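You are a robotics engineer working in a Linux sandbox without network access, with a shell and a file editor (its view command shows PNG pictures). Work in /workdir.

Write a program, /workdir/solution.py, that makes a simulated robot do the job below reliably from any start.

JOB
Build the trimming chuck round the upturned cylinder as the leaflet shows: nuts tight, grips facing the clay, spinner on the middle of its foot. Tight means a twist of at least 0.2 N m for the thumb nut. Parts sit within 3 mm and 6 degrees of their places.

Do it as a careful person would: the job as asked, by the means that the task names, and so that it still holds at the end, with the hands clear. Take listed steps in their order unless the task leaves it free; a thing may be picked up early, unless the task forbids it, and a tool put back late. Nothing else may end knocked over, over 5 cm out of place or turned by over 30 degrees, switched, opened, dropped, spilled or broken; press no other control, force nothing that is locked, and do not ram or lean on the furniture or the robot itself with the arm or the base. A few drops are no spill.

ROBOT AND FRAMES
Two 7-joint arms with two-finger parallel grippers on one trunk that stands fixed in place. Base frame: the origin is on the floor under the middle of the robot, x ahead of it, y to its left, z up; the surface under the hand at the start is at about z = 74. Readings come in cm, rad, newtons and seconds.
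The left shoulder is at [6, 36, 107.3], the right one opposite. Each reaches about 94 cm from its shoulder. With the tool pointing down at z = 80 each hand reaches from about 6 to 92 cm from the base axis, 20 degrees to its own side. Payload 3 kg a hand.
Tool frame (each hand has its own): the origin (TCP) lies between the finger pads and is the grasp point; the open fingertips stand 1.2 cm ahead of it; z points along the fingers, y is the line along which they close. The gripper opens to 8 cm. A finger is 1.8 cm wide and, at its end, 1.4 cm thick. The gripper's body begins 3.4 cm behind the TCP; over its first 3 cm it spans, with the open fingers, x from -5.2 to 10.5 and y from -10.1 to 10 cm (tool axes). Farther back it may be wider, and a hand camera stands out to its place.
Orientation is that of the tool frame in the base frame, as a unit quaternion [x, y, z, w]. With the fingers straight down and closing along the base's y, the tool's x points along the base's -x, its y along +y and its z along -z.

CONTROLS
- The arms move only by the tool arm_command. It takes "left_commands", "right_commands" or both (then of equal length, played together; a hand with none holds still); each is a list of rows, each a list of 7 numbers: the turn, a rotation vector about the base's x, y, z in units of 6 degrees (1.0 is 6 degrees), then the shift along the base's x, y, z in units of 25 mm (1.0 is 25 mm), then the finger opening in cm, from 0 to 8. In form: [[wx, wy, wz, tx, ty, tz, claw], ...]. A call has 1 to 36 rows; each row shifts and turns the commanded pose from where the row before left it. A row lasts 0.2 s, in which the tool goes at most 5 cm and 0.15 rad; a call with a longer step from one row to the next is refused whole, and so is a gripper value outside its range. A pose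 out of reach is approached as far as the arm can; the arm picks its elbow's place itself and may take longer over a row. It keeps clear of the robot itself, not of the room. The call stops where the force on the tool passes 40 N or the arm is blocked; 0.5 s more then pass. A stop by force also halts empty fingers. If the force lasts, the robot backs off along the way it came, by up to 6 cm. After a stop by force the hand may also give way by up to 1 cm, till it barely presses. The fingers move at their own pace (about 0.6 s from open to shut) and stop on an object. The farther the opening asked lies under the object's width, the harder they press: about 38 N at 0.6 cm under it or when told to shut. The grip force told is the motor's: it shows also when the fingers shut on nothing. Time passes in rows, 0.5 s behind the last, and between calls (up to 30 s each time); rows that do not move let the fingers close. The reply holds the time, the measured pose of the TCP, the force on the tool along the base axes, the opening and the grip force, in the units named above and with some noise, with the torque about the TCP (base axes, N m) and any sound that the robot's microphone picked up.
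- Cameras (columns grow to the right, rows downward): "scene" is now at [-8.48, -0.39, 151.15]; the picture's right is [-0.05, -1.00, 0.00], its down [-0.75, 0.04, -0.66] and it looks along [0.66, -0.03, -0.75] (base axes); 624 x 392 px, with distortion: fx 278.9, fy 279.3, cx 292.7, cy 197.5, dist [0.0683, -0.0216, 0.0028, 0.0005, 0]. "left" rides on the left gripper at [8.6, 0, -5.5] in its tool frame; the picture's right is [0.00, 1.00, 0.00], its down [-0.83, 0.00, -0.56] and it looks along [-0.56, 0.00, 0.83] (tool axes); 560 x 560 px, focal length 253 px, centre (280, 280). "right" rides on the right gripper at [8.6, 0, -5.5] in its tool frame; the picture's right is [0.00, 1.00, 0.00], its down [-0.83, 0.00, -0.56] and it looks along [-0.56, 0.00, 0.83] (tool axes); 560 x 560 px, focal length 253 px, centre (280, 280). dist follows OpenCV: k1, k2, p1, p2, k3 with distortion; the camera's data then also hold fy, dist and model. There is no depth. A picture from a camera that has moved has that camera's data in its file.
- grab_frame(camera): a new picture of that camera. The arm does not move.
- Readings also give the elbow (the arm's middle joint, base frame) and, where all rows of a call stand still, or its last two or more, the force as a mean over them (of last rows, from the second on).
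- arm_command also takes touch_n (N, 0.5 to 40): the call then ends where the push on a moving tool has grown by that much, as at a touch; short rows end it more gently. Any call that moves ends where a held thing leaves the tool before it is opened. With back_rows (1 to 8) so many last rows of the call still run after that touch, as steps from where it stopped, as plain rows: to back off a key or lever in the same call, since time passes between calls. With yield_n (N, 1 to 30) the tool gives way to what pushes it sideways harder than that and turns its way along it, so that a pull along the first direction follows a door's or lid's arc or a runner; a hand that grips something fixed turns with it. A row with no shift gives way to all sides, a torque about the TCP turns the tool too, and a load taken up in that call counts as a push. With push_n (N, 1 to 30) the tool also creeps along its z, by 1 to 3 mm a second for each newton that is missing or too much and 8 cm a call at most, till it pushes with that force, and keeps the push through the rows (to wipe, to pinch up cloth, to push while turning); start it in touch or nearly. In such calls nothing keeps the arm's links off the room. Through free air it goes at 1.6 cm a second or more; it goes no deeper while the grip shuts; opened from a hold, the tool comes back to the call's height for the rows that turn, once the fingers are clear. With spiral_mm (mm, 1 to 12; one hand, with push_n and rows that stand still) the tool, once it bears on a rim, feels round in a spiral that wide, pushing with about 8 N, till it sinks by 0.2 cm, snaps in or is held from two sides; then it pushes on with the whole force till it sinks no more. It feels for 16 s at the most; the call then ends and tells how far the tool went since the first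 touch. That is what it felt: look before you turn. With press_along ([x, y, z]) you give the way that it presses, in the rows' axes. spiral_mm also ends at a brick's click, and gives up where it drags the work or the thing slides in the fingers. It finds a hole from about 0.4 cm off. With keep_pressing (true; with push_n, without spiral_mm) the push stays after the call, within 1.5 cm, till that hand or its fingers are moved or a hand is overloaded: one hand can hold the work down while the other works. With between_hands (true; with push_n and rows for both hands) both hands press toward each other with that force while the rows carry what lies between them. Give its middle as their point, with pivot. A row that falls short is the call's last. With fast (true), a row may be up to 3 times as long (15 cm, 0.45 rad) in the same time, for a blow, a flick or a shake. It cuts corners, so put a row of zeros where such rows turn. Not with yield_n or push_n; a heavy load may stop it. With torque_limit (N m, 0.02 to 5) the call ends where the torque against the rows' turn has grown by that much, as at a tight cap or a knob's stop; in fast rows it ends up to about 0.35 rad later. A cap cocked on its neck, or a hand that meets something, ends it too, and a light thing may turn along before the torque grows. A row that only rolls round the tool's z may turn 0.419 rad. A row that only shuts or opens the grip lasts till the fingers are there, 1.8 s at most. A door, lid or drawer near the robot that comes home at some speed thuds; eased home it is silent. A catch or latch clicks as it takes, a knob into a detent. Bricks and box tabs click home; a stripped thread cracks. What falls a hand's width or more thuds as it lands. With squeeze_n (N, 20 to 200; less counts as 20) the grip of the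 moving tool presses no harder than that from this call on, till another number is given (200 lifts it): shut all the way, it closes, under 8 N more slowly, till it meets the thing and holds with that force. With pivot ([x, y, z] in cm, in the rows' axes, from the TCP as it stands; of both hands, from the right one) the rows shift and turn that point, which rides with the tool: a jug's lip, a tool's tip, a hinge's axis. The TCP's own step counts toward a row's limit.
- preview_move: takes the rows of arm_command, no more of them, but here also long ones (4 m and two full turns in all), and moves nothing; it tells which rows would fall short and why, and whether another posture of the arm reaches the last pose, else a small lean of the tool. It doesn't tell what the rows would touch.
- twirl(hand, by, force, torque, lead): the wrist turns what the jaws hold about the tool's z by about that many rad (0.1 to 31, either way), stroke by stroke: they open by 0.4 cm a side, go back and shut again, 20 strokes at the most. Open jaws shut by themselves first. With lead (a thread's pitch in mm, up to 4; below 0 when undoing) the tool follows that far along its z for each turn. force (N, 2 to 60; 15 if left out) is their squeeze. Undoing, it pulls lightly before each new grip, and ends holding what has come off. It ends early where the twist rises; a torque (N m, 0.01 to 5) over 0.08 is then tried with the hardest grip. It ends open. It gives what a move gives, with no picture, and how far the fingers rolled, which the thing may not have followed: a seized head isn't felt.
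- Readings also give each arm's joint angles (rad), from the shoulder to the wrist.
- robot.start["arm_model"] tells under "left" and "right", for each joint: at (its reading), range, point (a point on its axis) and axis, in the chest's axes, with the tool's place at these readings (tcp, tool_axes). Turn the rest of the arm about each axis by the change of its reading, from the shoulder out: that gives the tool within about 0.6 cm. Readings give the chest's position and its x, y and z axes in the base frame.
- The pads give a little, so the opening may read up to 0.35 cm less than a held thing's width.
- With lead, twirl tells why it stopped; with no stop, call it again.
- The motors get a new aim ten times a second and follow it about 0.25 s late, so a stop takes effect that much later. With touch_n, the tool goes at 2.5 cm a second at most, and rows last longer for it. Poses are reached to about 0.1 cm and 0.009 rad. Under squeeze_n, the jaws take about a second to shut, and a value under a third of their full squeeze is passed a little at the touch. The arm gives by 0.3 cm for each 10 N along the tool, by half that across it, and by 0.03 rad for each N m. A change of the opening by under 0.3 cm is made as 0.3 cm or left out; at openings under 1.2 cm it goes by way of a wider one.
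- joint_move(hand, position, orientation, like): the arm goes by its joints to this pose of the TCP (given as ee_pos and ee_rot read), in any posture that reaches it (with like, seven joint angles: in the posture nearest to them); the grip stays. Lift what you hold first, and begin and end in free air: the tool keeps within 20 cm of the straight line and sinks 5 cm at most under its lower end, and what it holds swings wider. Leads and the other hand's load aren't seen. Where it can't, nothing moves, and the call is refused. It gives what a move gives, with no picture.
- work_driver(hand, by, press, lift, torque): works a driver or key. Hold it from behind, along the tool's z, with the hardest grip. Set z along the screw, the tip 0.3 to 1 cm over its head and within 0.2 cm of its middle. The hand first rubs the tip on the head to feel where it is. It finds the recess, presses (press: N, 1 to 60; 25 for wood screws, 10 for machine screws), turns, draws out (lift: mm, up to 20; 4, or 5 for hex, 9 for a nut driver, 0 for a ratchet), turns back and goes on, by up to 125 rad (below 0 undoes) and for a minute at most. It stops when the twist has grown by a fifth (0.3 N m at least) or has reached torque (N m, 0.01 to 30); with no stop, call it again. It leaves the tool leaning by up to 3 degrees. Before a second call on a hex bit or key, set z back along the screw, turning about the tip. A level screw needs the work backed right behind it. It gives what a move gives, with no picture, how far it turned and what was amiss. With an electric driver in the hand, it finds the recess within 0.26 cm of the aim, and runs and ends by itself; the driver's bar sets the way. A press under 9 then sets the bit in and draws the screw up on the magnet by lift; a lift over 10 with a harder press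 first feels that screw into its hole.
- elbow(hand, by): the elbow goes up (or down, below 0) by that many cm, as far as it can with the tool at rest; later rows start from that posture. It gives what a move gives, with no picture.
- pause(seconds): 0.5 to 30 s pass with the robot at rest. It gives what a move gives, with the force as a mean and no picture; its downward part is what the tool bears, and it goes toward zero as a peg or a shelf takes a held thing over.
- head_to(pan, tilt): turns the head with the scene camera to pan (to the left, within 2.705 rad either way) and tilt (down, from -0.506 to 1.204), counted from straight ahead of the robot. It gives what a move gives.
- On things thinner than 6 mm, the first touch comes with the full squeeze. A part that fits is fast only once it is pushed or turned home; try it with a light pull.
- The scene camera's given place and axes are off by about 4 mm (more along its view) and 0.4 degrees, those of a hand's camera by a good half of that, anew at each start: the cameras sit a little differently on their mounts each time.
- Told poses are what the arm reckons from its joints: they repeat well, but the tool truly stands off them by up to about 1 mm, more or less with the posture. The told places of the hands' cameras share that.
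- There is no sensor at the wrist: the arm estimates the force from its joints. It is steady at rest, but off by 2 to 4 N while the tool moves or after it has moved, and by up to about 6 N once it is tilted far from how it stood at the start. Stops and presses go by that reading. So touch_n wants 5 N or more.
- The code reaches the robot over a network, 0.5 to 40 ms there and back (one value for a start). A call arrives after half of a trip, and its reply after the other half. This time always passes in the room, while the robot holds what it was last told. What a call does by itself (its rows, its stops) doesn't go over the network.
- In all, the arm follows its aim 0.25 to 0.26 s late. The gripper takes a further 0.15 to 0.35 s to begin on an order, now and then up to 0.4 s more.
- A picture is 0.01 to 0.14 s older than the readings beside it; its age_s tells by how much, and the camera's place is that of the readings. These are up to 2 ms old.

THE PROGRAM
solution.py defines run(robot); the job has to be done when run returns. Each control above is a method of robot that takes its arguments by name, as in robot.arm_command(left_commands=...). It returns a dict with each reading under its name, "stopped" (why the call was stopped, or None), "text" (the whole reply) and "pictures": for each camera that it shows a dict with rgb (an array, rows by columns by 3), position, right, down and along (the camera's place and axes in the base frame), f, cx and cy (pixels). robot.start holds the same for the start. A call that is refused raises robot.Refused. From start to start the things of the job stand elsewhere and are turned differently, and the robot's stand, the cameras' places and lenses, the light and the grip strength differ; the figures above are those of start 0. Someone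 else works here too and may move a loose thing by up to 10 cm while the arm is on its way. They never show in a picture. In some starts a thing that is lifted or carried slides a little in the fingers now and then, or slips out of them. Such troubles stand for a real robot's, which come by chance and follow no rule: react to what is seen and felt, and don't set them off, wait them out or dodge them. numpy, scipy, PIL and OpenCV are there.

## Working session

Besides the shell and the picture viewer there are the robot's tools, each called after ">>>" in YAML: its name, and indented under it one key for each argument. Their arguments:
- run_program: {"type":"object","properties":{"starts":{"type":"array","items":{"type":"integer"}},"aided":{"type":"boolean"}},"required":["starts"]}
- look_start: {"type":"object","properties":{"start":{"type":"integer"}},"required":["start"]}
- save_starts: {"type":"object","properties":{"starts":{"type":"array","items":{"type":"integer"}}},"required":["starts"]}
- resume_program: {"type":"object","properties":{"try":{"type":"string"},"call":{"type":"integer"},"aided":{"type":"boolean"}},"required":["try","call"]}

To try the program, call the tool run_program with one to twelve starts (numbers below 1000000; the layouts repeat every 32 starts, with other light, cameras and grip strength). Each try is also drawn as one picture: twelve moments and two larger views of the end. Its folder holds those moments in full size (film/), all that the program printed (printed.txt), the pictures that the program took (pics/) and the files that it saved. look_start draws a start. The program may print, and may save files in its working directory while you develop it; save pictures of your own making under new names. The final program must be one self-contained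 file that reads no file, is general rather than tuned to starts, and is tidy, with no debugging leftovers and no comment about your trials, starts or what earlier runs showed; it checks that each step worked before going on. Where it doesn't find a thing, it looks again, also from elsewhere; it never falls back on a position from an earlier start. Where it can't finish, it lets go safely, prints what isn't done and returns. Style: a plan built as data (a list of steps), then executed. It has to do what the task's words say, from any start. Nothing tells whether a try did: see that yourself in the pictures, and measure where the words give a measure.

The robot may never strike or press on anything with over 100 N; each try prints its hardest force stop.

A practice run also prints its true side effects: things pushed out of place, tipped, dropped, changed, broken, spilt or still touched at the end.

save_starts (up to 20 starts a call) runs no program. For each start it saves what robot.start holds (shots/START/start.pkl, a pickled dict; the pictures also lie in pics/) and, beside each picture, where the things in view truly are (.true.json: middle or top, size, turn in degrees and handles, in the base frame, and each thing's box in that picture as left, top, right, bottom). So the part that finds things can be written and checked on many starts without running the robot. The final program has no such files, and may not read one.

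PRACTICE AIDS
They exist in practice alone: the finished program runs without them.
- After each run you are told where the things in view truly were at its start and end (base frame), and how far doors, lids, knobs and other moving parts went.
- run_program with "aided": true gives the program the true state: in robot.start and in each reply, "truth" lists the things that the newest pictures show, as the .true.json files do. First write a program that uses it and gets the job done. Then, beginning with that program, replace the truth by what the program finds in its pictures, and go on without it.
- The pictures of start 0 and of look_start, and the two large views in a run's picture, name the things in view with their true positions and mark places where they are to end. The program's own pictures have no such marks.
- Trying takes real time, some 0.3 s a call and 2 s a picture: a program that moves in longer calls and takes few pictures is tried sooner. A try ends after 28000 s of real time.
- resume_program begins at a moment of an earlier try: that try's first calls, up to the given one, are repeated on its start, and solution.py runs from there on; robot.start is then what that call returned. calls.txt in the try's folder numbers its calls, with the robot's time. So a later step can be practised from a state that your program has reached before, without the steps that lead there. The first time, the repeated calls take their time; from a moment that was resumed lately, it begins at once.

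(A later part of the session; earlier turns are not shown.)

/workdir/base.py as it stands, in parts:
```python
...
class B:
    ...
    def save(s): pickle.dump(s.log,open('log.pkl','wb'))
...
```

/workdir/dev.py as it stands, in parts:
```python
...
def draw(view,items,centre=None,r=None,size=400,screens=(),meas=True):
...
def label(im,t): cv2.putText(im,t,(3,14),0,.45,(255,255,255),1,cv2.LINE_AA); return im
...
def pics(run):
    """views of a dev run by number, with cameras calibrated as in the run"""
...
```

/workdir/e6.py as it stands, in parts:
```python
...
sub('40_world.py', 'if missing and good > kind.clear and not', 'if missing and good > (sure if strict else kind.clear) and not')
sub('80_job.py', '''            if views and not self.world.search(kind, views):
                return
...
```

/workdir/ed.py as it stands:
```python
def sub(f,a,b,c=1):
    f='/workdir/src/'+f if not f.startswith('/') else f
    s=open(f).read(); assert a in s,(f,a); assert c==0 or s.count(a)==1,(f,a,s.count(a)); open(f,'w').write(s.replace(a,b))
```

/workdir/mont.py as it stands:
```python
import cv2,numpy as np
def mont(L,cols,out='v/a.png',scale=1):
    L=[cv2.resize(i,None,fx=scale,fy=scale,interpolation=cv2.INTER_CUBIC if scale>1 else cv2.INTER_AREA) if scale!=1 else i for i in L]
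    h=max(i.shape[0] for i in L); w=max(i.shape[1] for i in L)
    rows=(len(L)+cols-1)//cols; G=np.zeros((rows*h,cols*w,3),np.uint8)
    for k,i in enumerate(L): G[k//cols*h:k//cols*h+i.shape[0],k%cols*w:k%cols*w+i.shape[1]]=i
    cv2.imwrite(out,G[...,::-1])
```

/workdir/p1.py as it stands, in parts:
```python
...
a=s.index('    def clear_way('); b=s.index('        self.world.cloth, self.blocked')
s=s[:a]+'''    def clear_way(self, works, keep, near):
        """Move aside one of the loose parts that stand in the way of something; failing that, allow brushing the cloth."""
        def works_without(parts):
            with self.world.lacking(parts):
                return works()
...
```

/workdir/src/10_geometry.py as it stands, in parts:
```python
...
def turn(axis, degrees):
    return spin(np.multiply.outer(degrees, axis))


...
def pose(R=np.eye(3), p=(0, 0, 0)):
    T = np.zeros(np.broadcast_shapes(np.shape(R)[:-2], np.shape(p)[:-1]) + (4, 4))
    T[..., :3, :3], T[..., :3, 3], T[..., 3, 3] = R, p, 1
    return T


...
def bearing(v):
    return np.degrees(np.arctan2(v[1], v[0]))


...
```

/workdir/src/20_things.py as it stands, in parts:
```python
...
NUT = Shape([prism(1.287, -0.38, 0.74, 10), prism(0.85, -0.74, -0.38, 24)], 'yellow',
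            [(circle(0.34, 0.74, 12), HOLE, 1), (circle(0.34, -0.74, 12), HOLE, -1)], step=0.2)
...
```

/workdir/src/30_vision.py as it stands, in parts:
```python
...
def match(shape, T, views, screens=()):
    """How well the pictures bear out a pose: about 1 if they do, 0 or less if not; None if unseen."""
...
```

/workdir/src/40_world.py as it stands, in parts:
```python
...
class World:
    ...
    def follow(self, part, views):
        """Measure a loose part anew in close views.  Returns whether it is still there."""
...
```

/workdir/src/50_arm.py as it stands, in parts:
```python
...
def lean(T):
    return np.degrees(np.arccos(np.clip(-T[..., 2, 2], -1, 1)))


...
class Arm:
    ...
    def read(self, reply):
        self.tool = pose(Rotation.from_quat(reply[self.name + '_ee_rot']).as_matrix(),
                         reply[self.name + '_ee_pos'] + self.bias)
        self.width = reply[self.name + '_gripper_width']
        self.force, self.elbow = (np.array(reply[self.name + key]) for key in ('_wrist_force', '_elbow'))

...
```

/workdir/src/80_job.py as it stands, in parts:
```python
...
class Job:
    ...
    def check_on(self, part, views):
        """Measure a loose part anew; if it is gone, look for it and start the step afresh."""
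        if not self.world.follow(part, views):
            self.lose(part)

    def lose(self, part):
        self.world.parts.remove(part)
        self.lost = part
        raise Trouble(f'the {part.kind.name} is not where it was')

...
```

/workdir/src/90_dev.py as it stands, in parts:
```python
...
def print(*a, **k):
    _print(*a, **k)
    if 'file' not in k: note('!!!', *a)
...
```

```bash
cd /workdir; grep -n 'follow nut\|!!!\|move nut\|=====' runs/039_start97/log.txt | head -60 | cut -c1-170
```

```text
1:[1s c1 p0] ===== find the parts () 
5:[69s c43 p16] ===== have the plate within reach () 
6:[69s c43 p16] ===== mount a slider 0 
20:[131s c77 p22] ===== mount a slider 120 
31:[175s c105 p27] ===== mount a slider -120 
48:[250s c154 p35] ===== mount a nut 0 
49:[254s c156 p36] follow nut 0.55 0.04 1.86 | at [51.63 29.5  74.74] yaw -10 tilt 0
50:[254s c156 p36] move nut left True 1.6 lean 8 8 open 4.3 
51:[256s c158 p37] follow nut 0.83 0.01 0.02 | at [51.63 29.49 74.75] yaw 26 tilt 0
56:[269s c169 p38] !!! mount a nut: the left arm did not get there: stopped in row 5 (left hand): the held thing left the tool; the commanded pose is now the measured one
57:[277s c176 p40] follow nut 0.29 0.05 2.04 | at [51.52 29.69 74.74] yaw -10 tilt 0
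58:[277s c176 p40] !!! mount a nut: the nut is not where it was 
59:[284s c182 p42] follow nut 0.24 0.02 1.13 | at [51.53 29.7  74.74] yaw -10 tilt 0
60:[284s c182 p42] !!! mount a nut: the nut is not where it was 
61:[292s c188 p44] follow nut 0.35 0.06 0.87 | at [51.49 29.69 74.74] yaw -10 tilt 0
62:[292s c188 p44] !!! mount a nut: the nut is not where it was 
63:[298s c194 p46] follow nut 0.27 0.05 0.83 | at [51.52 29.69 74.74] yaw -11 tilt 0
64:[298s c194 p46] !!! mount a nut: the nut is not where it was 
65:[306s c200 p48] follow nut 0.26 0.05 1.5 | at [51.51 29.66 74.74] yaw 26 tilt 0
66:[306s c200 p48] !!! mount a nut: the nut is not where it was 
67:[313s c206 p50] follow nut 0.25 0.03 0.26 | at [51.54 29.67 74.74] yaw -10 tilt 0
68:[313s c206 p50] !!! mount a nut: the nut is not where it was 
69:[320s c212 p52] follow nut 0.27 0.02 1.05 | at [51.52 29.69 74.74] yaw -10 tilt 0
70:[320s c212 p52] !!! mount a nut: the nut is not where it was 
71:[327s c218 p54] follow nut 0.28 0.04 0.36 | at [51.52 29.7  74.74] yaw -11 tilt 0
72:[327s c218 p54] !!! mount a nut: the nut is not where it was 
73:[335s c224 p56] follow nut 0.62 0.03 0.05 | at [51.55 29.66 74.74] yaw -11 tilt 0
74:[335s c224 p56] move nut left True 1.6 lean 8 8 open 4.3 
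75:[336s c226 p57] follow nut 0.76 0.03 0.03 | at [51.52 29.69 74.74] yaw 25 tilt 0
83:[365s c249 p60] ===== tighten a nut 0 
122:[630s c378 p64] ===== mount a nut 120 
123:[634s c380 p65] follow nut 0.97 0.03 7.65 | at [79.34 43.56 74.74] yaw 16 tilt 0
124:[634s c380 p65] move nut left True 0.9 lean 0 0 open 4.3 
125:[635s c382 p66] follow nut 0.95 0.01 1.52 | at [79.33 43.57 74.74] yaw 15 tilt 0
133:[662s c404 p69] ===== tighten a nut 120 
160:[878s c488 p73] ===== mount a nut -120 
161:[881s c490 p74] follow nut 0.97 0.08 2.14 | at [68.49 44.47 74.74] yaw 23 tilt 0
162:[881s c490 p74] move nut left True 1.0 lean 0 0 open 4.3 
163:[883s c492 p75] follow nut 0.9 0.03 0.53 | at [68.52 44.47 74.74] yaw 22 tilt 0
171:[912s c515 p78] ===== tighten a nut -120 
198:[1133s c599 p82] ===== mount a cushion 0 
209:[1181s c626 p87] ===== mount a rod 0 
223:[1227s c661 p93] ===== mount a rod 120 
234:[1260s c688 p98] ===== mount a rod -120 
248:[1302s c722 p104] ===== mount a cylinder 0 
259:[1339s c751 p109] ===== mount a grip 0 
269:[1377s c779 p113] !!! mount a grip: the grip has shifted too far in the fingers 
284:[1445s c819 p118] ===== mount a grip 120 
298:[1507s c857 p123] ===== mount a grip -120 
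312:[1563s c895 p129] !!! mount a grip: the right arm did not get there: stopped in row 8 (right hand): the held thing left the tool; the commanded pose is now the measur
338:[1776s c980 p141] ===== mount a spinner 0 
355:[1833s c1022 p147] !!! t 1833 calls 1022 pics 147 real 2987 cpu 186 elbow -48.29 
```

```bash
cd /workdir; cat src/60_planner.py
```

```text
# ------------------------------------------------------------------- choosing grasps and ways

# A Move takes a part with the tool at pick and lets it go with the tool at place: on its seat
# if it is final, else on a free spot of the table.  held is the part's pose in the tool frame.
Move = namedtuple('Move', 'cost part arm pick opening width held place final')
Holds = namedtuple('Holds', 'tool held width opening exact cost')
PITCHES = span(56, 8)
NUT_OPENING = 3.5
EASY_REACH, PLATE_LEEWAY = 81.5, (3.9, 20)


def holds_on(part):
    """All the ways to close the fingers on a part.  A part that is taken askew turns into line with them."""
    kind, rows = part.kind, []
    for jaw, T, sign in itertools.product(kind.jaws, part.T @ kind.turns, (1, -1)):
        axis = sign * T[:3, :3] @ jaw.axis
        if abs(axis[2]) > 0.55:
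            continue
        lines = [axis] + [unit(axis * [1, 1, 0])] * int(abs(axis[2]) > 0.15)
        if len(kind.turns) < 24 and jaw.width < 3:
            lines += [turn(Z, twist) @ lines[-1] for twist in span(30, 10) if 0 < abs(twist) * len(kind.turns) <= 180]
        pitch, depth, play = lattice(PITCHES, jaw.depths, (0.9, 0.45)).T
        rise = 1.2 * np.cos(np.radians(pitch)) + 0.9 * np.abs(np.sin(np.radians(pitch))) - depth
        for line, (rank, centre) in itertools.product(lines, enumerate(apply(T, jaw.centres))):
            up, askew = unit(Z - line * line[2]), angle(axis, line)
            tool = pose(np.c_[np.cross(up, line), line, -up] @ turn(Y, pitch), centre + np.outer(rise, up))
            lined_up = pose(align(axis, line), centre) @ shifted(part.T, -centre)
            cost = (lean(tool) / 22) ** 2 + 1.5 * (jaw.depths[0] - depth) + 0.9 - play + 0.2 * rank + askew / 8
            opening = np.minimum(jaw.width + 2 * play + askew / 15, 8)
            width, exact = np.full(len(cost), jaw.width), np.full(len(cost), jaw.exact and askew < 1)
            rows.append(np.c_[tool.reshape(-1, 16), (inverse(tool) @ lined_up).reshape(-1, 16),
                              width, opening, exact, cost])
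    rows = np.vstack(rows)
    rows = rows[np.unique((rows[:, np.r_[:16, 32:34]] * 50).round(), axis=0, return_index=True)[1]]
    return Holds(rows[:, :16].reshape(-1, 4, 4), rows[:, 16:32].reshape(-1, 4, 4), *rows[:, 32:].T)


def approach(tool):
    return np.array([tool, backed(tool, 2), backed(tool, 5), raised(tool, 2)])


def cheapest(costs, surcharge, tries=2500):
    """The index and sum of the least cost plus surcharge, which is dear to compute; (None, inf) if none."""
    best, least = None, np.inf
    for flat in np.argsort(costs, axis=None)[:tries]:
        index = np.unravel_index(flat, costs.shape)
        if costs[index] + (0 if best is None else 0.3) >= least:
            break
        total = costs[index] + surcharge(*index)
        if total < least:
            best, least = index, total
    return best, least


class Planner:
    """Chooses poses and ways that the arms can reach and that keep them clear of everything."""

    def __init__(self, world, arms):
        self.world, self.arms = world, arms
        self.shunned, self.detours = [], 0

    def gaps(self, arm, tools, opening, solids, load=None):
        """The hand's distance from each solid that it comes near in these poses, and that solid's berth."""
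        balls = arm.hand(tools, opening, load)
        balls = balls[np.argsort(balls[:, 2] - balls[:, 3])]
        bottoms = balls[:, 2] - balls[:, 3]
        for solid in solids + [PARKED_HAND.at(other.parking) for other in self.arms if other is not arm]:
            low = balls[:np.searchsorted(bottoms, solid.corners[:, 2].max() + solid.berth[1])]
            low = low[norm(low[:, :3] - solid.centre) < solid.radius + solid.berth[1] + low[:, 3]]
            if len(low):
                yield (solid.distance(low[:, :3]) - low[:, 3]).min(), solid.berth

    def crowding(self, arm, tools, opening, solids, load=None):
        """A cost for how near the hand comes to the solids in these poses; infinite if too near."""
        if not np.isfinite(arm.strain(np.array(tools))).all():
            return np.inf
        cost = 0.0
        for gap, (least, wished) in self.gaps(arm, tools, opening, solids, load):
            if gap < least:
                return np.inf
            cost += 1.5 * ramp(gap, wished, least) ** 2
        return cost

    def effort(self, arm, tools):
        """A cost for taking up tool poses: strain, the way there, and bad luck with them before."""
        distance, degrees = apart(tools, arm.tool)
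        return (arm.strain(tools) + 0.4 * ramp(distance, 0, 60) + 0.4 * ramp(degrees, 0, 180)
                + sum(1.5 * close(tools, T, 6.5, 20) for T in self.shunned))

    def pick_checker(self, arm, part, holds):
        """A function that tells the crowding of a hold, on the way to it and while the fingers close.

        A hold that has failed three times is ruled out.
        """
        solids, others = self.world.obstacles(), self.world.obstacles(part)

        @functools.cache
        def check(k):
            if sum(close(holds.tool[k], T, 1.5, 20) for T in self.shunned) > 2:
                return np.inf
            cost = self.crowding(arm, approach(holds.tool[k]), holds.opening[k], solids)
            return cost if cost == np.inf else cost + 0.2 * self.crowding(arm, [holds.tool[k]], holds.width[k], others)
        return check

    def placing(self, arm, part, held, tool, width):
        """The crowding where a part is set down from above and let go."""
        solids = self.world.obstacles(part) + [
            solid.at(tool @ held) for solid in part.kind.shape.solids]
        return self.crowding(arm, [raised(tool, h) for h in (0, 1.5, 4)], width + 0.8, solids)

    def mounting(self, part, seat):
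        """The best move that takes a part straight to a seat, or None."""
        holds, moves = holds_on(part), []
        goals = raised(self.world.plate @ seat, part.kind.gap) @ part.kind.turns
        places = goals @ inverse(holds.held)[:, None]
        for arm in self.arms:
            picking, known = self.pick_checker(arm, part, holds), {}

            def surcharge(k, j):
                key = (places[k, j] * 20).round().astype(int).tobytes()
                if key not in known and picking(k) < np.inf:
                    known[key] = self.placing(arm, part, holds.held[k], places[k, j], holds.width[k])
                return picking(k) + known.get(key, np.inf)

            costs = (np.where(holds.exact, holds.cost, np.inf) + self.effort(arm, holds.tool))[:, None] + (
                self.effort(arm, places) + (lean(places) / 12) ** 2)
            index, cost = cheapest(costs, surcharge, 20000)
            if index:
                k = index[0]
                moves.append(Move(cost, part, arm, holds.tool[k], holds.opening[k], holds.width[k], holds.held[k],
                                  places[index], True))
        return min(moves, key=first, default=None)

    def pinching(self, arm, part, before):
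        """A hold on a part across the one with the tool at before, as (tool pose, opening), or None."""
        holds = holds_on(part)
        across = holds.exact * (np.abs(holds.tool[:, :3, 1] @ before[:3, 1]) < 0.3)
        index, _ = cheapest(np.where(across, holds.cost + self.effort(arm, holds.tool), np.inf),
                            self.pick_checker(arm, part, holds))
        return index and (holds.tool[index], holds.opening[index])

    def free_spots(self, part):
        """The clearest spots on the table before the plate, where both arms reach."""
        spots = lattice(np.arange(40, 54, 2), np.arange(-16, 28, 2), [TABLE + 0.5])
        room = np.min([solid.distance(spots) for solid in self.world.obstacles(part) if solid is not TABLE_TOP]
                      + [norm((spots - T[:3, 3])[:, :2]) for T in self.shunned], 0)
        values = np.minimum(room, 11) - 0.1 * np.abs(spots[:, 1] - 4) + 10
        return [spot - 0.5 * Z for spot in itertools.islice(peaks(np.where(room > 4, values, 0), spots, 8, 0), 3)]

    def release_costs(self, kind, held):
        """For each hold and each pitch of the tool: what it costs to let the part go like that."""
        pitches = span(60, 3)
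        ups = (DOWN @ turn(Y, pitches))[:, 2] @ held[..., :3, :3]
        tilts = np.degrees(np.arccos(np.clip([(ups @ twins.T).max(-1) for twins in kind.ups], -1, 1)))
        turns_left = np.array([angle(rest[2], Z) / 90 for rest in kind.rests])[tilts.argmin(0)]
        tilt = tilts.min(0)
        cost = 20 * turns_left + 2 * (tilt / kind.settle) ** 2 + (pitches / 30) ** 2
        return pitches, np.where(tilt < kind.settle, cost, np.inf), turns_left

    def setting_down(self, arm, part, held, width):
        """The best tool pose to set a held part down on the table, as (cost, pose)."""
        pitches, costs, _ = self.release_costs(part.kind, held)
        spots = self.free_spots(part)
        choices = lattice(range(len(pitches)), range(0, 360, 30), range(len(spots)), (0.05, 0.4, 0.8))
        pitch, spot, drop = choices[:, 0].astype(int), choices[:, 2].astype(int), choices[:, 3]
        if not spots:
            return np.inf, None
        R = turn(Z, choices[:, 1]) @ DOWN @ turn(Y, pitches[pitch]) @ held[:3, :3]
        height = -(R[:, 2] @ part.kind.shape.corners.T).min(1)
        tools = pose(R, np.array(spots)[spot] + np.outer(height + drop, Z)) @ inverse(held)
        costs = np.minimum(costs, 60 + (pitches / 30) ** 2)[pitch] + self.effort(arm, tools) + 0.3 * spot + 3 * drop
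        index, cost = cheapest(costs, lambda k: self.placing(arm, part, held, tools[k], width), 400)
        return cost, index and tools[index]

    def staging(self, part):
        """The best move that takes a part to a free spot, as near upright as one move can, or None."""
        holds, moves = holds_on(part), []
        least = self.release_costs(part.kind, holds.held)[1].min(1)
        for arm in self.arms:
            picking, known = self.pick_checker(arm, part, holds), {}

            def surcharge(k):
                if picking(k) == np.inf:
                    return np.inf
                key = (inverse(holds.held[k])[2] * 20).round().astype(int).tobytes()
                if key not in known:
                    known[key] = self.setting_down(arm, part, holds.held[k], holds.width[k])[0]
                return picking(k) + max(known[key] - least[k] - 1, 0)

            index, cost = cheapest(holds.cost + least + self.effort(arm, holds.tool), surcharge)
            if index:
                k = index[0]
                moves.append(Move(cost + 5 - 0.8 * least[k], part, arm, holds.tool[k], holds.opening[k],
                                  holds.width[k], holds.held[k], None, False))
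        return min(moves, key=first, default=None)

    def dragging(self, part):
        """How to press one fingertip on a low part and draw it into the open: (arm, opening, tool, shift), or None.

        The tip bears a little behind the part's middle, so that the part does not topple.
        """
        arm, solids = min(self.arms, key=lambda arm: norm(arm.shoulder - part.middle)), self.world.obstacles(part)
        corners = apply(part.T, part.kind.shape.corners)
        top = np.r_[part.middle[:2], corners[:, 2].max()]
        yaw, roll, pitch, side = lattice(range(0, 360, 5), span(14, 7), span(56, 4), (-1, 0, 1)).T
        R = turn(Z, yaw) @ turn(X, roll) @ DOWN @ turn(Y, pitch)
        tips = np.c_[-0.9 * np.sign(pitch), 4.7 * side - np.where(side, 0.65, 1.3) * np.sign(roll), 1.2 + 0 * side]
        tools, openings = pose(R, top - (R @ tips[..., None])[..., 0]), 8 * np.abs(side)
        costs = self.effort(arm, tools) + (roll / 7) ** 2 + (pitch / 40) ** 2
        crowding = functools.cache(lambda k: self.crowding(arm, approach(tools[k]), openings[k], solids))

        def hardship(point):
            return (max(norm(point - arm.shoulder) - 84, 0) - min(self.world.leaflet.distance(point), 14)
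                    - min([solid.distance(point) for solid in self.world.screens(part)] + [6]))

        shifts = [length * turn(Z, way)[:, 0] for length in (4.5, 2.5) for way in range(0, 360, 20)]
        for shift in sorted(shifts, key=lambda shift: hardship(top + shift)) if np.ptp(corners[:, 2]) < 3.5 else ():
            steps, behind = np.outer((0, 0.33, 0.67, 1), shift), -0.3 * unit(shift)
            swept = (corners + 0.2 * Z + steps[1:, None]).reshape(-1, 3)
            if hardship(top + shift) < hardship(top) - 1 and min(solid.distance(swept).min() for solid in solids) > 0.1:
                index, _ = cheapest(costs, lambda k: crowding(k) + (crowding(k) < np.inf and self.crowding(
                    arm, shifted(tools[k], steps + behind), openings[k], solids)))
                if index:
                    return arm, openings[index], shifted(tools[index], behind), shift
        return None

    def remoteness(self, plate):
        """How far the farthest stud is from the shoulder that is nearer to it."""
        return np.min([norm((apply(plate, STUDS) - arm.shoulder)[:, :2]) for arm in self.arms], 0).max()

    def towing(self, origin):
        """How to draw the plate nearer by a stud, which it trails: (arm, tool, shift, its new pose), or None."""
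        plate, solids, options = self.world.plate, self.world.obstacles(), []
        studs, wanted = STUDS @ plate[:3, :3].T, self.remoteness(plate) - 1
        for stud, heading, length in itertools.product(studs, range(120, 241, 10), np.arange(2, 7, 0.5)):
            shift = length * turn(Z, heading)[:, 0]
            twist = np.cross(stud, shift) / (STUD_RADIUS ** 2 + (2 / 3 * PLATE_RADIUS) ** 2)
            moved = pose(spin(np.degrees(twist)) @ plate[:3, :3], plate[:3, 3] + shift - np.cross(twist, stud))
            room = min(board.distance(apply(moved, DISC.corners)).min() for board in self.world.boards)
            if close(moved, origin, *PLATE_LEEWAY) and room > 0.6 and self.remoteness(moved) < wanted:
                for arm, side in itertools.product(self.arms, (90, -90)):
                    tool = pose(turn(Z, heading + side) @ DOWN, plate[:3, 3] + stud + 2.1 * Z)
                    cost = max(self.remoteness(moved), EASY_REACH - 2) + 0.1 * length + 0.3 * self.effort(arm, tool)
                    options.append((cost, arm, tool, shift, moved))
        for _, arm, tool, shift, moved in sorted(options, key=first):
            if self.crowding(arm, [tool, raised(tool, 3), shifted(tool, shift + STUD_HEIGHT * Z)], 3, solids) < np.inf:
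                return arm, tool, shift, moved
        return None

    def next_move(self, parts, seat):
        """The best move for one of the parts.  Detours by the table grow dearer as they add up."""
        direct = min(filter(None, (self.mounting(part, seat) for part in parts)), key=first, default=None)
        if direct and direct.cost < 6:
            return direct
        moves = [move._replace(cost=move.cost + 4 * self.detours * move.part.upright)
                 for move in map(self.staging, parts) if move]
        return min(moves + [direct] * bool(direct), key=first, default=None)

    def lookout(self, arm, point, distance, without=(), avoid=()):
        """A tool pose, unlike those to avoid, from which the camera sees a point, as (cost, pose)."""
        axis = np.cross(unit((point - arm.shoulder) * [1, 1, 0]), Z)
        yaw, tip, back = lattice(range(0, 360, 20), (0, 15, 30, 45), (0, 4, 9)).T
        tools = backed(pose(turn(axis, tip) @ turn(Z, yaw) @ DOWN, point), distance + back[:, None])
        costs = (self.effort(arm, tools) + (tip / 22) ** 2 + 0.15 * back
                 + sum(4 * ramp(apart(tools, T)[1], 75, 20) for T in avoid))
        screens, solids, around = self.world.screens(*without), self.world.obstacles(), point + circle(1.2, 0.3, 8)

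        def surcharge(k):
            eye = (tools[k] @ CAMERA_MOUNT)[:3, 3]
            hidden = np.any([solid.hides(eye, around) for solid in screens], 0).mean()
            return 5 * hidden + 2 * self.crowding(arm, [tools[k], raised(tools[k], 2)], 8, solids)

        index, cost = cheapest(costs, surcharge)
        return cost, index and tools[index]

    def route(self, arm, goal):
        """Poses, one for each row, that take the tool to a goal clear of everything."""
        start, solids = arm.tool, self.world.obstacles()
        opening = arm.width if arm.load else max(arm.width, arm.opening)
        hang = 1.2 if arm.load is None else arm.load.kind.shape.radius + norm(arm.load.T[:3, 3])

        def over(T, height, farthest=200):
            return pose(T[:3, :3], [min(T[0, 3], farthest), T[1, 3], max(T[2, 3], height)])

        ways = [[]] * int(close(start, goal, 7, 45))
        for height, farthest in itertools.product(np.array([0, 4, 9]) + 86 + hang, (200, 70, 55)):
            ways.append([over(start, height), over(start, height, farthest),
                         over(goal, height, farthest), over(goal, height)])
        ways += [[over(backed(T, 8), 90 + hang, farthest) for T in (start, goal)] for farthest in (200, 55)]
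        best, least = None, np.inf
        for rank, via in enumerate(ways):
            if 0.3 * rank >= least:
                break
            poses = [start]
            for T in via + [goal]:
                if not close(poses[-1], T, 0.01, 0.1):
                    poses += arm.glide(poses[-1], T)
            inner = [T for T in poses[1:-1] if not close(T, start, 1, 3)]
            cost = 0.3 * rank + (self.crowding(arm, inner, opening, solids, arm.load) if inner else 0)
            if cost < least:
                best, least = poses[1:] or [goal], cost
        if best is None:
            raise Trouble(f'no clear way for the {arm.name} arm')
        return best

    def strokes(self, nut, degrees):
        """The best way to turn a nut, as (cost, arm, first tool pose in the nut's frame, stroke), or None."""
        solids, options = self.world.obstacles(), [(np.inf, None)]
        for pitch, arm in itertools.product(sorted(span(32, 4), key=abs), self.arms):
            if (pitch / 12) ** 2 > min(options, key=first)[0]:
                break
            holds = pose(turn(Z, -12.0 * np.arange(30)) @ DOWN @ turn(Y, pitch), 0.95 * Z)
            tools = nut @ holds
            costs = arm.strain(tools) + [self.crowding(arm, [T, raised(T, 3)], NUT_OPENING, solids) for T in tools]
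            for start, steps in itertools.product(range(0, 30, 3), range(2, 16)):
                worst = costs[np.arange(start, start + steps + 1) % 30].max()
                options.append((worst + (pitch / 12) ** 2 + degrees / steps / 120 + self.effort(arm, tools[start]),
                                arm, holds[start], 12 * steps))
        best = min(options, key=first)
        return best if best[1] else None
```

```bash
cd /workdir; cat > /tmp/q.py <<'E'
exec(open('dev.py').read())
V=pics('039_start97')
T=pose(turn(Z,-10),[51.52,29.69,74.74])
ims=[]
for n in (36,37,39,40,41,42,54,56):
    v=V(n); ims.append(label(draw(v,[(NUT,T)],T[:3,3],r=5,size=300),f'{n} {match(NUT,T,[v]) or -1:.2f}'))
    print(n, v.tool[:3,3], lean(v.tool), bearing(v.tool[:,0]))
mont(ims,4) if False else None
import numpy as np
from PIL import Image
Image.fromarray(np.vstack([np.hstack(ims[:4]),np.hstack(ims[4:])])).save('v/a.png')
E
python3 /tmp/q.py
```

```text
36 [51.63 29.56 83.77] 0.41915104405402753 -139.95418788379283
37 [51.04 29.12 80.8 ] 8.16453778067559 -154.3056740110119
39 [54.68 26.75 95.05] 0.23639631653432883 -160.1352976580185
40 [51.58 29.73 83.67] 0.4306377514029684 -159.68235750901715
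41 [51.58 29.64 94.99] 0.2422967060981019 -160.10045396547682
42 [51.52 29.75 83.75] 0.21491477888132687 -160.07802457401527
54 [51.52 29.72 83.72] 0.22852956464378751 -160.4456564258617
56 [51.56 29.75 83.75] 0.030100468739530924 -159.9761584115166
```

View /workdir/v/a.png

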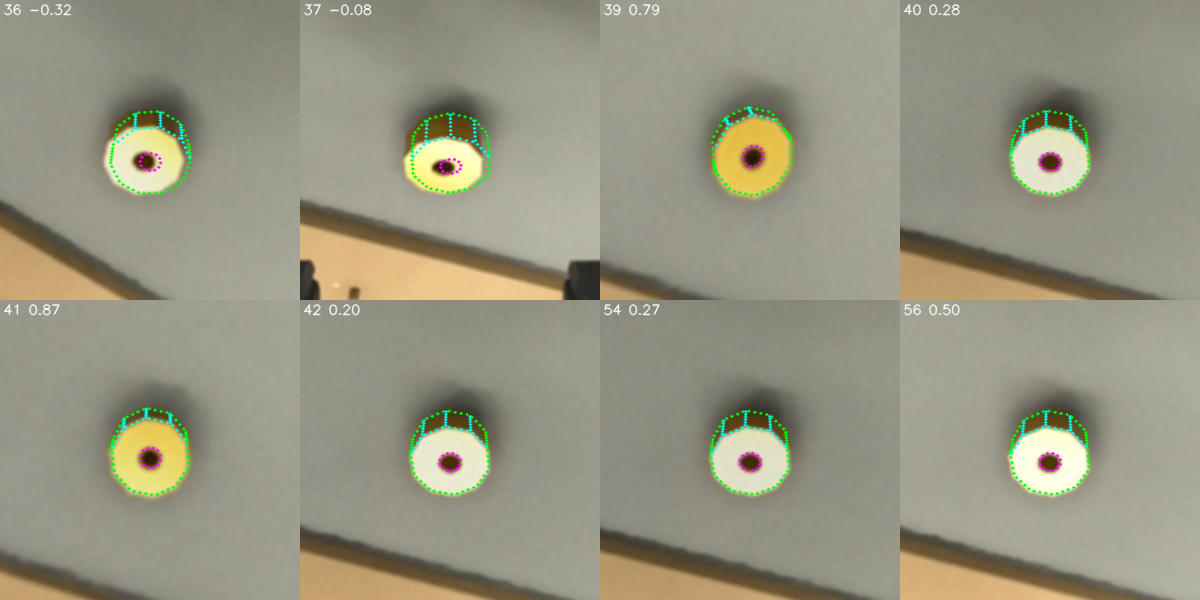

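```bash
cd /workdir; cat > e7.py <<'E'
from ed import sub
sub('80_job.py','''        """Measure a loose part anew; if it is gone, look for it and start the step afresh."""
        if not self.world.follow(part, views):
            self.lose(part)
''','''        """Measure a loose part anew.  If it is not seen, seek it and start afresh, looking from elsewhere."""
        if not self.world.follow(part, views):
            self.planner.shunned.append(views[-1].tool)
            self.lose(part)
''')
E
python3 e7.py; cat src/10_geometry.py src/20_things.py
```

```text
"""Build the trimming chuck round the upturned cylinder, in the order of the leaflet.

The hand cameras find every part by fitting its shape to the edges in their pictures.  Each
step of PLAN then takes a part (by way of the table if it has to be turned over or handed to
the other arm), measures how it sits in the fingers, sets it in by touch and looks whether it
is home.  Lengths are in cm and angles in degrees; poses are 4 x 4 matrices.
"""
import contextlib
import copy
import functools
import itertools
from collections import namedtuple

import cv2
import numpy as np
from scipy import ndimage
from scipy.spatial import ConvexHull
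from scipy.spatial.transform import Rotation

# ------------------------------------------------------------------------------- geometry

X, Y, Z = np.eye(3)


def turn(axis, degrees):
    return spin(np.multiply.outer(degrees, axis))


def rotvec(R):
    return Rotation.from_matrix(R).as_rotvec(degrees=True)


def spin(vector):
    return Rotation.from_rotvec(vector, degrees=True).as_matrix()


def pose(R=np.eye(3), p=(0, 0, 0)):
    T = np.zeros(np.broadcast_shapes(np.shape(R)[:-2], np.shape(p)[:-1]) + (4, 4))
    T[..., :3, :3], T[..., :3, 3], T[..., 3, 3] = R, p, 1
    return T


def inverse(T):
    return np.linalg.inv(T)


def shifted(T, by):
    return pose(T[..., :3, :3], T[..., :3, 3] + by)


def apart(A, B):
    """Distance and angle between poses."""
    cosine = ((A[..., :3, :3] * B[..., :3, :3]).sum((-1, -2)) - 1) / 2
    return norm(A[..., :3, 3] - B[..., :3, 3]), np.degrees(np.arccos(np.clip(cosine, -1, 1)))


def close(A, B, distance, degrees):
    gap, twist = apart(A, B)
    return (gap < distance) & (twist < degrees)


def apply(T, points):
    return np.asarray(points) @ T[:3, :3].T + T[:3, 3]


def norm(v):
    return np.linalg.norm(v, axis=-1)


def unit(v):
    return v / np.maximum(norm(v), 1e-9)[..., None]


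def dot(a, b):
    return (a * b).sum(-1)


def angle(a, b):
    return np.degrees(np.arccos(np.clip(dot(unit(a), unit(b)), -1, 1)))


def bearing(v):
    return np.degrees(np.arctan2(v[1], v[0]))


def wrap(degrees, period=360):
    return (degrees + period / 2) % period - period / 2


def align(a, b):
    """The least rotation that takes direction a to direction b."""
    return turn(unit(np.cross(a, b)), angle(a, b))


def lattice(*axes):
    return np.stack(np.meshgrid(*axes, indexing='ij'), -1).reshape(-1, len(axes)).astype(float)


def span(half, step):
    return np.arange(-round(half / step), round(half / step) + 1) * step


def circle(radius, z, sides=36, x=0.0, phase=0.0):
    a = np.radians(phase) + np.arange(sides) * 2 * np.pi / sides
    return np.c_[x + radius * np.cos(a), radius * np.sin(a), np.full(sides, z)]


def square(side, z, x=0.0):
    return circle(side / np.sqrt(2), z, 4, x, 45)


class Solid:
    """The convex hull of some points.  berth is the least and the wished distance of a hand from it."""

    def __init__(self, *points, berth=(0.08, 0.6)):
        points, self.berth = np.vstack(points), berth
        hull = ConvexHull(points)
        self.corners = points[hull.vertices]
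        self.planes = np.unique(hull.equations.round(5), axis=0)
        self.centre = (self.corners.min(0) + self.corners.max(0)) / 2
        self.radius = norm(self.corners - self.centre).max()
        normals = hull.equations[:, :3]
        self.edges = [(*points[np.intersect1d(hull.simplices[i], hull.simplices[j])], normals[i], normals[j])
                      for i, near in enumerate(hull.neighbors) for j in near
                      if j > i and normals[i] @ normals[j] < 0.99999]
        self.facets = list(zip(points[hull.simplices], normals))

    def at(self, T):
        """A copy in pose T, good for distances and sight lines."""
        other = copy.copy(self)
        normals = self.planes[:, :3] @ T[:3, :3].T
        other.planes = np.c_[normals, self.planes[:, 3] - normals @ T[:3, 3]]
        other.corners, other.centre = apply(T, self.corners), apply(T, self.centre)
        return other

    def distance(self, points):
        return np.transpose(points @ self.planes[:, :3].T + self.planes[:, 3]).copy().max(0)

    def hides(self, eye, points, grown=0.0):
        """Which sight lines from the eye to the points pass through this solid."""
        gap = self.planes[:, :3] @ eye + self.planes[:, 3] - grown
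        rate = self.planes[:, :3] @ (points - eye).T + 1e-12
        t = -gap[:, None] / rate
        return np.where(rate < 0, t, 0).max(0, initial=0) < np.where(rate > 0, t, 1).min(0, initial=1)

    def surface(self, step):
        """Points about a step apart all over the solid, with their normals."""
        rows = []
        for (a, b, c), normal in self.facets:
            n = int(1.5 * max(norm(b - a), norm(c - a), norm(c - b)) / step) + 1
            uv = lattice(range(n + 1), range(n + 1)) / n
            points = a + uv[uv.sum(1) < 1.001] @ [b - a, c - a]
            rows.append(np.c_[points, np.tile(normal, (len(points), 1))])
        rows = np.vstack([np.c_[self.corners, unit(self.corners - self.centre)]] + rows)
        return rows[np.unique((rows[:, :3] / step).round(), axis=0, return_index=True)[1]]


def box(xs, ys, zs, **options):
    return Solid(lattice(xs, ys, zs), **options)


def prism(radius, low, high, sides=36, x=0.0, phase=0.0):
    return Solid(circle(radius, low, sides, x, phase), circle(radius, high, sides, x, phase))


SMOOTH, CREASE, HOLE, LINE = range(4)


class Shape:
    """What a thing looks like: convex solids, a colour, and marks on its level faces.

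    A mark is (outline, sort, side): a dark HOLE or a thin dark LINE, on a face that looks up
    (side 1) or down (side -1).  What lies within the solid bare lacks the colour.  Steel mirrors
    its surroundings, so only the face that is turned up stands out.
    """

    def __init__(self, solids, colour=None, marks=(), step=0.25, marks_only=False, bare=None):
        self.solids, self.colour = solids, colour
        self.corners = np.vstack([s.corners for s in solids])
        self.radius = norm(self.corners).max()
        lines = [(a, b, n, m, n + m, SMOOTH if n @ m > 0.9 else CREASE)
                 for s in solids for a, b, n, m in s.edges if not marks_only]
        for outline, sort, side in marks:
            lines += [(a, b, side * Z, side * Z, (a + b) / 2 - outline.mean(0), sort)
                      for a, b in zip(outline, np.roll(outline, 1, 0))]
        rows = []
        for a, b, n, m, out, sort in lines:
            count = max(1, round(norm(b - a) / step))
            rows += [np.r_[a + (b - a) * (k + 0.5) / count, unit(b - a), n, m, unit(out), norm(b - a) / count, sort]
                     for k in range(count)]
        rows = np.array(rows)
        rows = rows[self.distance(rows[:, :3] + 0.03 * rows[:, 12:15] + 0.01 * rows[:, 6:9]) > 0]
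        self.rim, self.vectors = rows[:, :3], rows[:, 3:15].reshape(-1, 4, 3)
        self.length, self.sort = rows[:, 15], rows[:, 16].astype(int)
        skin = np.vstack([s.surface(1.6 * step) for s in solids])
        skin = skin[self.distance(skin[:, :3] + 0.03 * skin[:, 3:]) > 0]
        self.skin, self.normals = skin[:, :3], skin[:, 3:]
        self.bare = bare.distance(self.skin) < 0 if bare else np.zeros(len(skin), bool)

    def distance(self, points):
        return np.min([s.distance(points) for s in self.solids], 0)

    def at(self, T):
        return [s.at(T) for s in self.solids]


# ------------------------------------------------------------- the things and the gripper

TABLE, TABLE_REACH = 74.0, 63
BOARD_HEIGHT = 0.9
PLATE_HEIGHT, PLATE_RADIUS = 2.19, 11.5
STUD_RADIUS, STUD_HEIGHT = 9.4, 3.0
WAYS = (0, 120, -120)
STUDS = circle(STUD_RADIUS, 0, 3)
TABLE_TOP = box((-100, 300), (-300, 300), (0, TABLE))

# The plate's origin is the middle of its top, and its x runs through a stud and through a
# corner of the forty-sided rings that are engraved on it.
DISC = prism(PLATE_RADIUS, -PLATE_HEIGHT, 0, 48)
WAY = [prism(0.3, 0, STUD_HEIGHT, 20, STUD_RADIUS)] + [box((4.5, 10.7), (y - 0.25, y + 0.25), (0, 0.38))
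                                                      for y in (1.63, -1.63)]
PLATE = Shape([DISC] + [Solid(s.corners @ turn(Z, a).T) for a in WAYS for s in WAY], step=0.5)
RINGS = Shape([DISC], None, [(circle(r, 0, 40), LINE, 1) for r in np.arange(4.49, 11, 1.5)], 0.35, marks_only=True)
BOARD = Shape([box((-13.5, 13.5), (-10.5, 10.5), (-BOARD_HEIGHT, 0))], 'wood', step=1.0)
RACK = box((8.5, 11.5), (-8.6, 8.6), (0, 1.8))
PEGS = [box((-9.9, -9.1), (y - 0.4, y + 0.4), (0, 0.9)) for y in (-6.5, 0, 6.5)]
ROD_SLOTS = [pose(p=(10, y, 3)) for y in (-6.5, 0, 6.5)]
LEAFLET = Shape([Solid(lattice((-9.7, 9.7), (-21, 21), [0]), lattice([0], (-21, 21), [26.6]), berth=(0.7, 2))],
                step=1.5)

SLIDER = Shape([box((-3.35, 3.35), (-1.275, 1.275), (-0.9, 0.9))], 'blue',
               [(outline, HOLE, side) for side in (1, -1)
                for outline in (circle(0.45, 0.9 * side, 12, 2.0), square(1.44, 0.9 * side, -1.98))])
NUT = Shape([prism(1.287, -0.38, 0.74, 10), prism(0.85, -0.74, -0.38, 24)], 'yellow',
            [(circle(0.34, 0.74, 12), HOLE, 1), (circle(0.34, -0.74, 12), HOLE, -1)], step=0.2)
CUSHION = Shape([prism(2.865, -0.45, 0.45)], 'black')
ROD = Shape([box((-0.6, 0.6), (-0.6, 0.6), (-3, 3))], 'steel', step=0.15)
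CHAMFER = 0.11  # round a rod's ends; the one that faces the camera is as bright as the top
CYLINDER = Shape([Solid(circle(2.56, -4.25), circle(2.69, -4.13), circle(2.69, 3.87), circle(2.5, 4.25))], 'clay',
                 [(circle(2.25, -4.25, 30), HOLE, -1)], step=0.4)
GRIP = Shape([box((-0.46, 1.9), (-1.18, 1.18), (-0.98, 0.98)),
              Solid(lattice((-0.46, -1.34), (-0.9, 0.9), (-0.97, 0.97)), lattice([-1.9], (-0.9, 0.9), (-0.47, 0.47)))],
             'red', [(square(1.5, -0.98, 0.72), HOLE, -1)], step=0.2)
SPINNER = Shape([prism(1.87, -0.67, 0.52), prism(0.91, 0.52, 0.7, 24)], 'yellow', bare=prism(0.6, 0.6, 0.8))

DOWN = np.diag([-1.0, 1.0, -1.0])
CAMERA_MOUNT = pose(turn(Y, -34.23) @ turn(Z, 90), (8.57, 0, -5.46))
FINGER = [box((-0.9, 0.9), (0, 1.4), (-0.9, 1.2)),
          Solid(lattice((-0.9, 0.9), (0.7, 1.6), [-0.6]), lattice((-1.1, 1.1), (1.2, 2.8), [-3.4]))]
PALM = Solid(lattice((-1.9, 1.9), (-10.1, 10.1), [-3.4]), lattice((-3.2, 3.2), (-10.3, 10.3), [-10]))
BODY = [prism(4.5, -22, -10, 12), PALM, box((-5.2, -3), (-1.7, 1.7), (-8.2, -4.6)),
        Solid(apply(CAMERA_MOUNT, lattice((-1.2, 1.2), (-1.2, 1.2), (-2.6, -0.2)))),
        Solid(lattice([3], (-0.6, 0.6), (-9, -10.2)), lattice([9], (-0.6, 0.6), (-6.4, -7.6)))]


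def finger_solids(width):
    return [s.at(pose(R) @ pose(p=width / 2 * Y)) for s in FINGER for R in (np.eye(3), turn(Z, 180))]


# A way to take a part: the line along which the fingers close, the part's width there, the
# points to close on, how far below them the fingertips may go, and whether the hold is good
# enough to mount the part with it.
Jaw = namedtuple('Jaw', 'axis width centres depths exact')


class Kind:
    """A kind of part.

    turns are its symmetries and rests the ways it can lie.  A match that is over clear, less the
    doubt about its rest, counts as seeing it.  It is squeezed with squeeze newtons, slides travel cm
    into its place under push newtons, and is let go gap cm above its seat, or at most short cm
    higher.  Set down within settle degrees of a rest, it comes to lie in that rest.
    """

    def __init__(self, name, count, shape, jaws, sides=1, flips=False, rests=(), doubts=None, clear=0.35,
                 squeeze=40, travel=0.0, push=6, gap=0.0, short=0.25, settle=20):
        self.name, self.count, self.shape, self.jaws, self.clear = name, count, shape, jaws, clear
        self.squeeze, self.travel, self.push = squeeze, travel, push
        self.gap, self.short, self.settle = gap, short, settle
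        self.turns = np.array([pose(turn(Z, 360 * k / sides) @ turn(X, over))
                               for over in (0, 180)[:1 + flips] for k in range(sides)])
        self.rests = [np.eye(3)] + [turn(axis, degrees) for axis, degrees in rests]
        self.doubts = doubts or [0] + [0.1] * len(rests)
        self.ups = np.array([self.turns[:, :3, :3] @ rest[2] for rest in self.rests])
        self.orientations = [[] for _ in self.rests]
        for (rest, kept), yaw in itertools.product(zip(self.rests, self.orientations), range(0, 360, 12)):
            T = pose(turn(Z, yaw) @ rest)
            if all(apart(self.twin(T, pose(R)), pose(R))[1] > 7 for R in kept):
                kept.append(T[:3, :3])

    def height(self, R):
        """How high the middle is when the part lies on a level surface, turned by R."""
        return -(self.shape.corners @ R[2]).min()

    def twin(self, T, like):
        """Of the poses that look the same as T, the one that is nearest to another."""
        twins = T @ self.turns
        return twins[apart(twins, like)[1].argmin()]

    def lying(self, T):
        """The number of the rest that a pose is nearest to, and the way that is up in that rest."""
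        ups = self.ups @ T[:3, :3].T
        rest, twin = np.unravel_index(ups[..., 2].argmax(), ups.shape[:2])
        return rest, ups[rest, twin]


SIDE, OTHER_SIDE, OVER, BACK = (X, 90), (X, -90), (X, 180), (Y, 90)
KINDS = {kind.name: kind for kind in [
    Kind('slider', 3, SLIDER, flips=True, rests=[SIDE], travel=3.0,
         jaws=[Jaw(Y, 2.6, [(0, 0, 0), (-1.2, 0, 0), (1.2, 0, 0), (-2.4, 0, 0), (2.4, 0, 0)], (0.3, 0), True),
               Jaw(X, 6.8, [(0, 0, 0)], (0.5, 0.1), False),
               Jaw(Z, 1.8, [(0, 0, 0), (-2, 0, 0), (2, 0, 0)], (0.2,), False)]),
    Kind('nut', 3, NUT, clear=0.4, sides=10, rests=[SIDE, OVER], travel=0.65, settle=25,
         jaws=[Jaw(Y, 2.5, [(0, 0, 0.18)], (0.6, 0.35, 0.1), True),
               Jaw(Z, 1.5, [(0, 0, 0)], (0.6, 0.1), False)]),
    Kind('cushion', 1, CUSHION, clear=0.3, sides=24, flips=True, rests=[SIDE], squeeze=20, travel=0.35, gap=0.3,
         jaws=[Jaw(Y, 5.76, [(0, 0, 0), (0.5, 0, 0), (-0.5, 0, 0)], (0.22, 0.05), True)]),
    Kind('rod', 3, ROD, clear=0.25, sides=4, flips=True, rests=[SIDE], doubts=(0.2, 0),
         travel=1.8, short=0.9, settle=4,
         jaws=[Jaw(Y, 1.2, [(0, 0, 2.0)], (1.2, 0.3), True)]),
    Kind('cylinder', 1, CYLINDER, clear=0.2, sides=24, rests=[SIDE, OVER], doubts=(0, 0.03, 0.03),
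         squeeze=20, short=0.5, settle=4,
         jaws=[Jaw(Y, 5.4, [(0, 0, 2.6), (0, 0, 1.0)], (1.2,), True),
               Jaw(Y, 5.4, [(0, 0, -2.6)], (1.2,), False)]),
    Kind('grip', 3, GRIP, rests=[SIDE, OTHER_SIDE, BACK, OVER], doubts=(0, 0.03, 0.03, 0.03, 0.03),
         travel=1.4, push=24, short=0.8,
         jaws=[Jaw(Y, 2.4, [(0.7, 0, 0), (1.1, 0, 0)], (0.55, 0.3, 0.05), True),
               Jaw(X, 3.8, [(0, 0, 0)], (0.6, 0.2), False),
               Jaw(Z, 2.0, [(0.7, 0, 0)], (0.6, 0.1), False)]),
    Kind('spinner', 1, SPINNER, sides=24, rests=[SIDE, OVER], short=0.5, settle=12,
         jaws=[Jaw(Y, 3.74, [(0, 0, -0.07)], (0.33, 0.1), True)]),
]}
```

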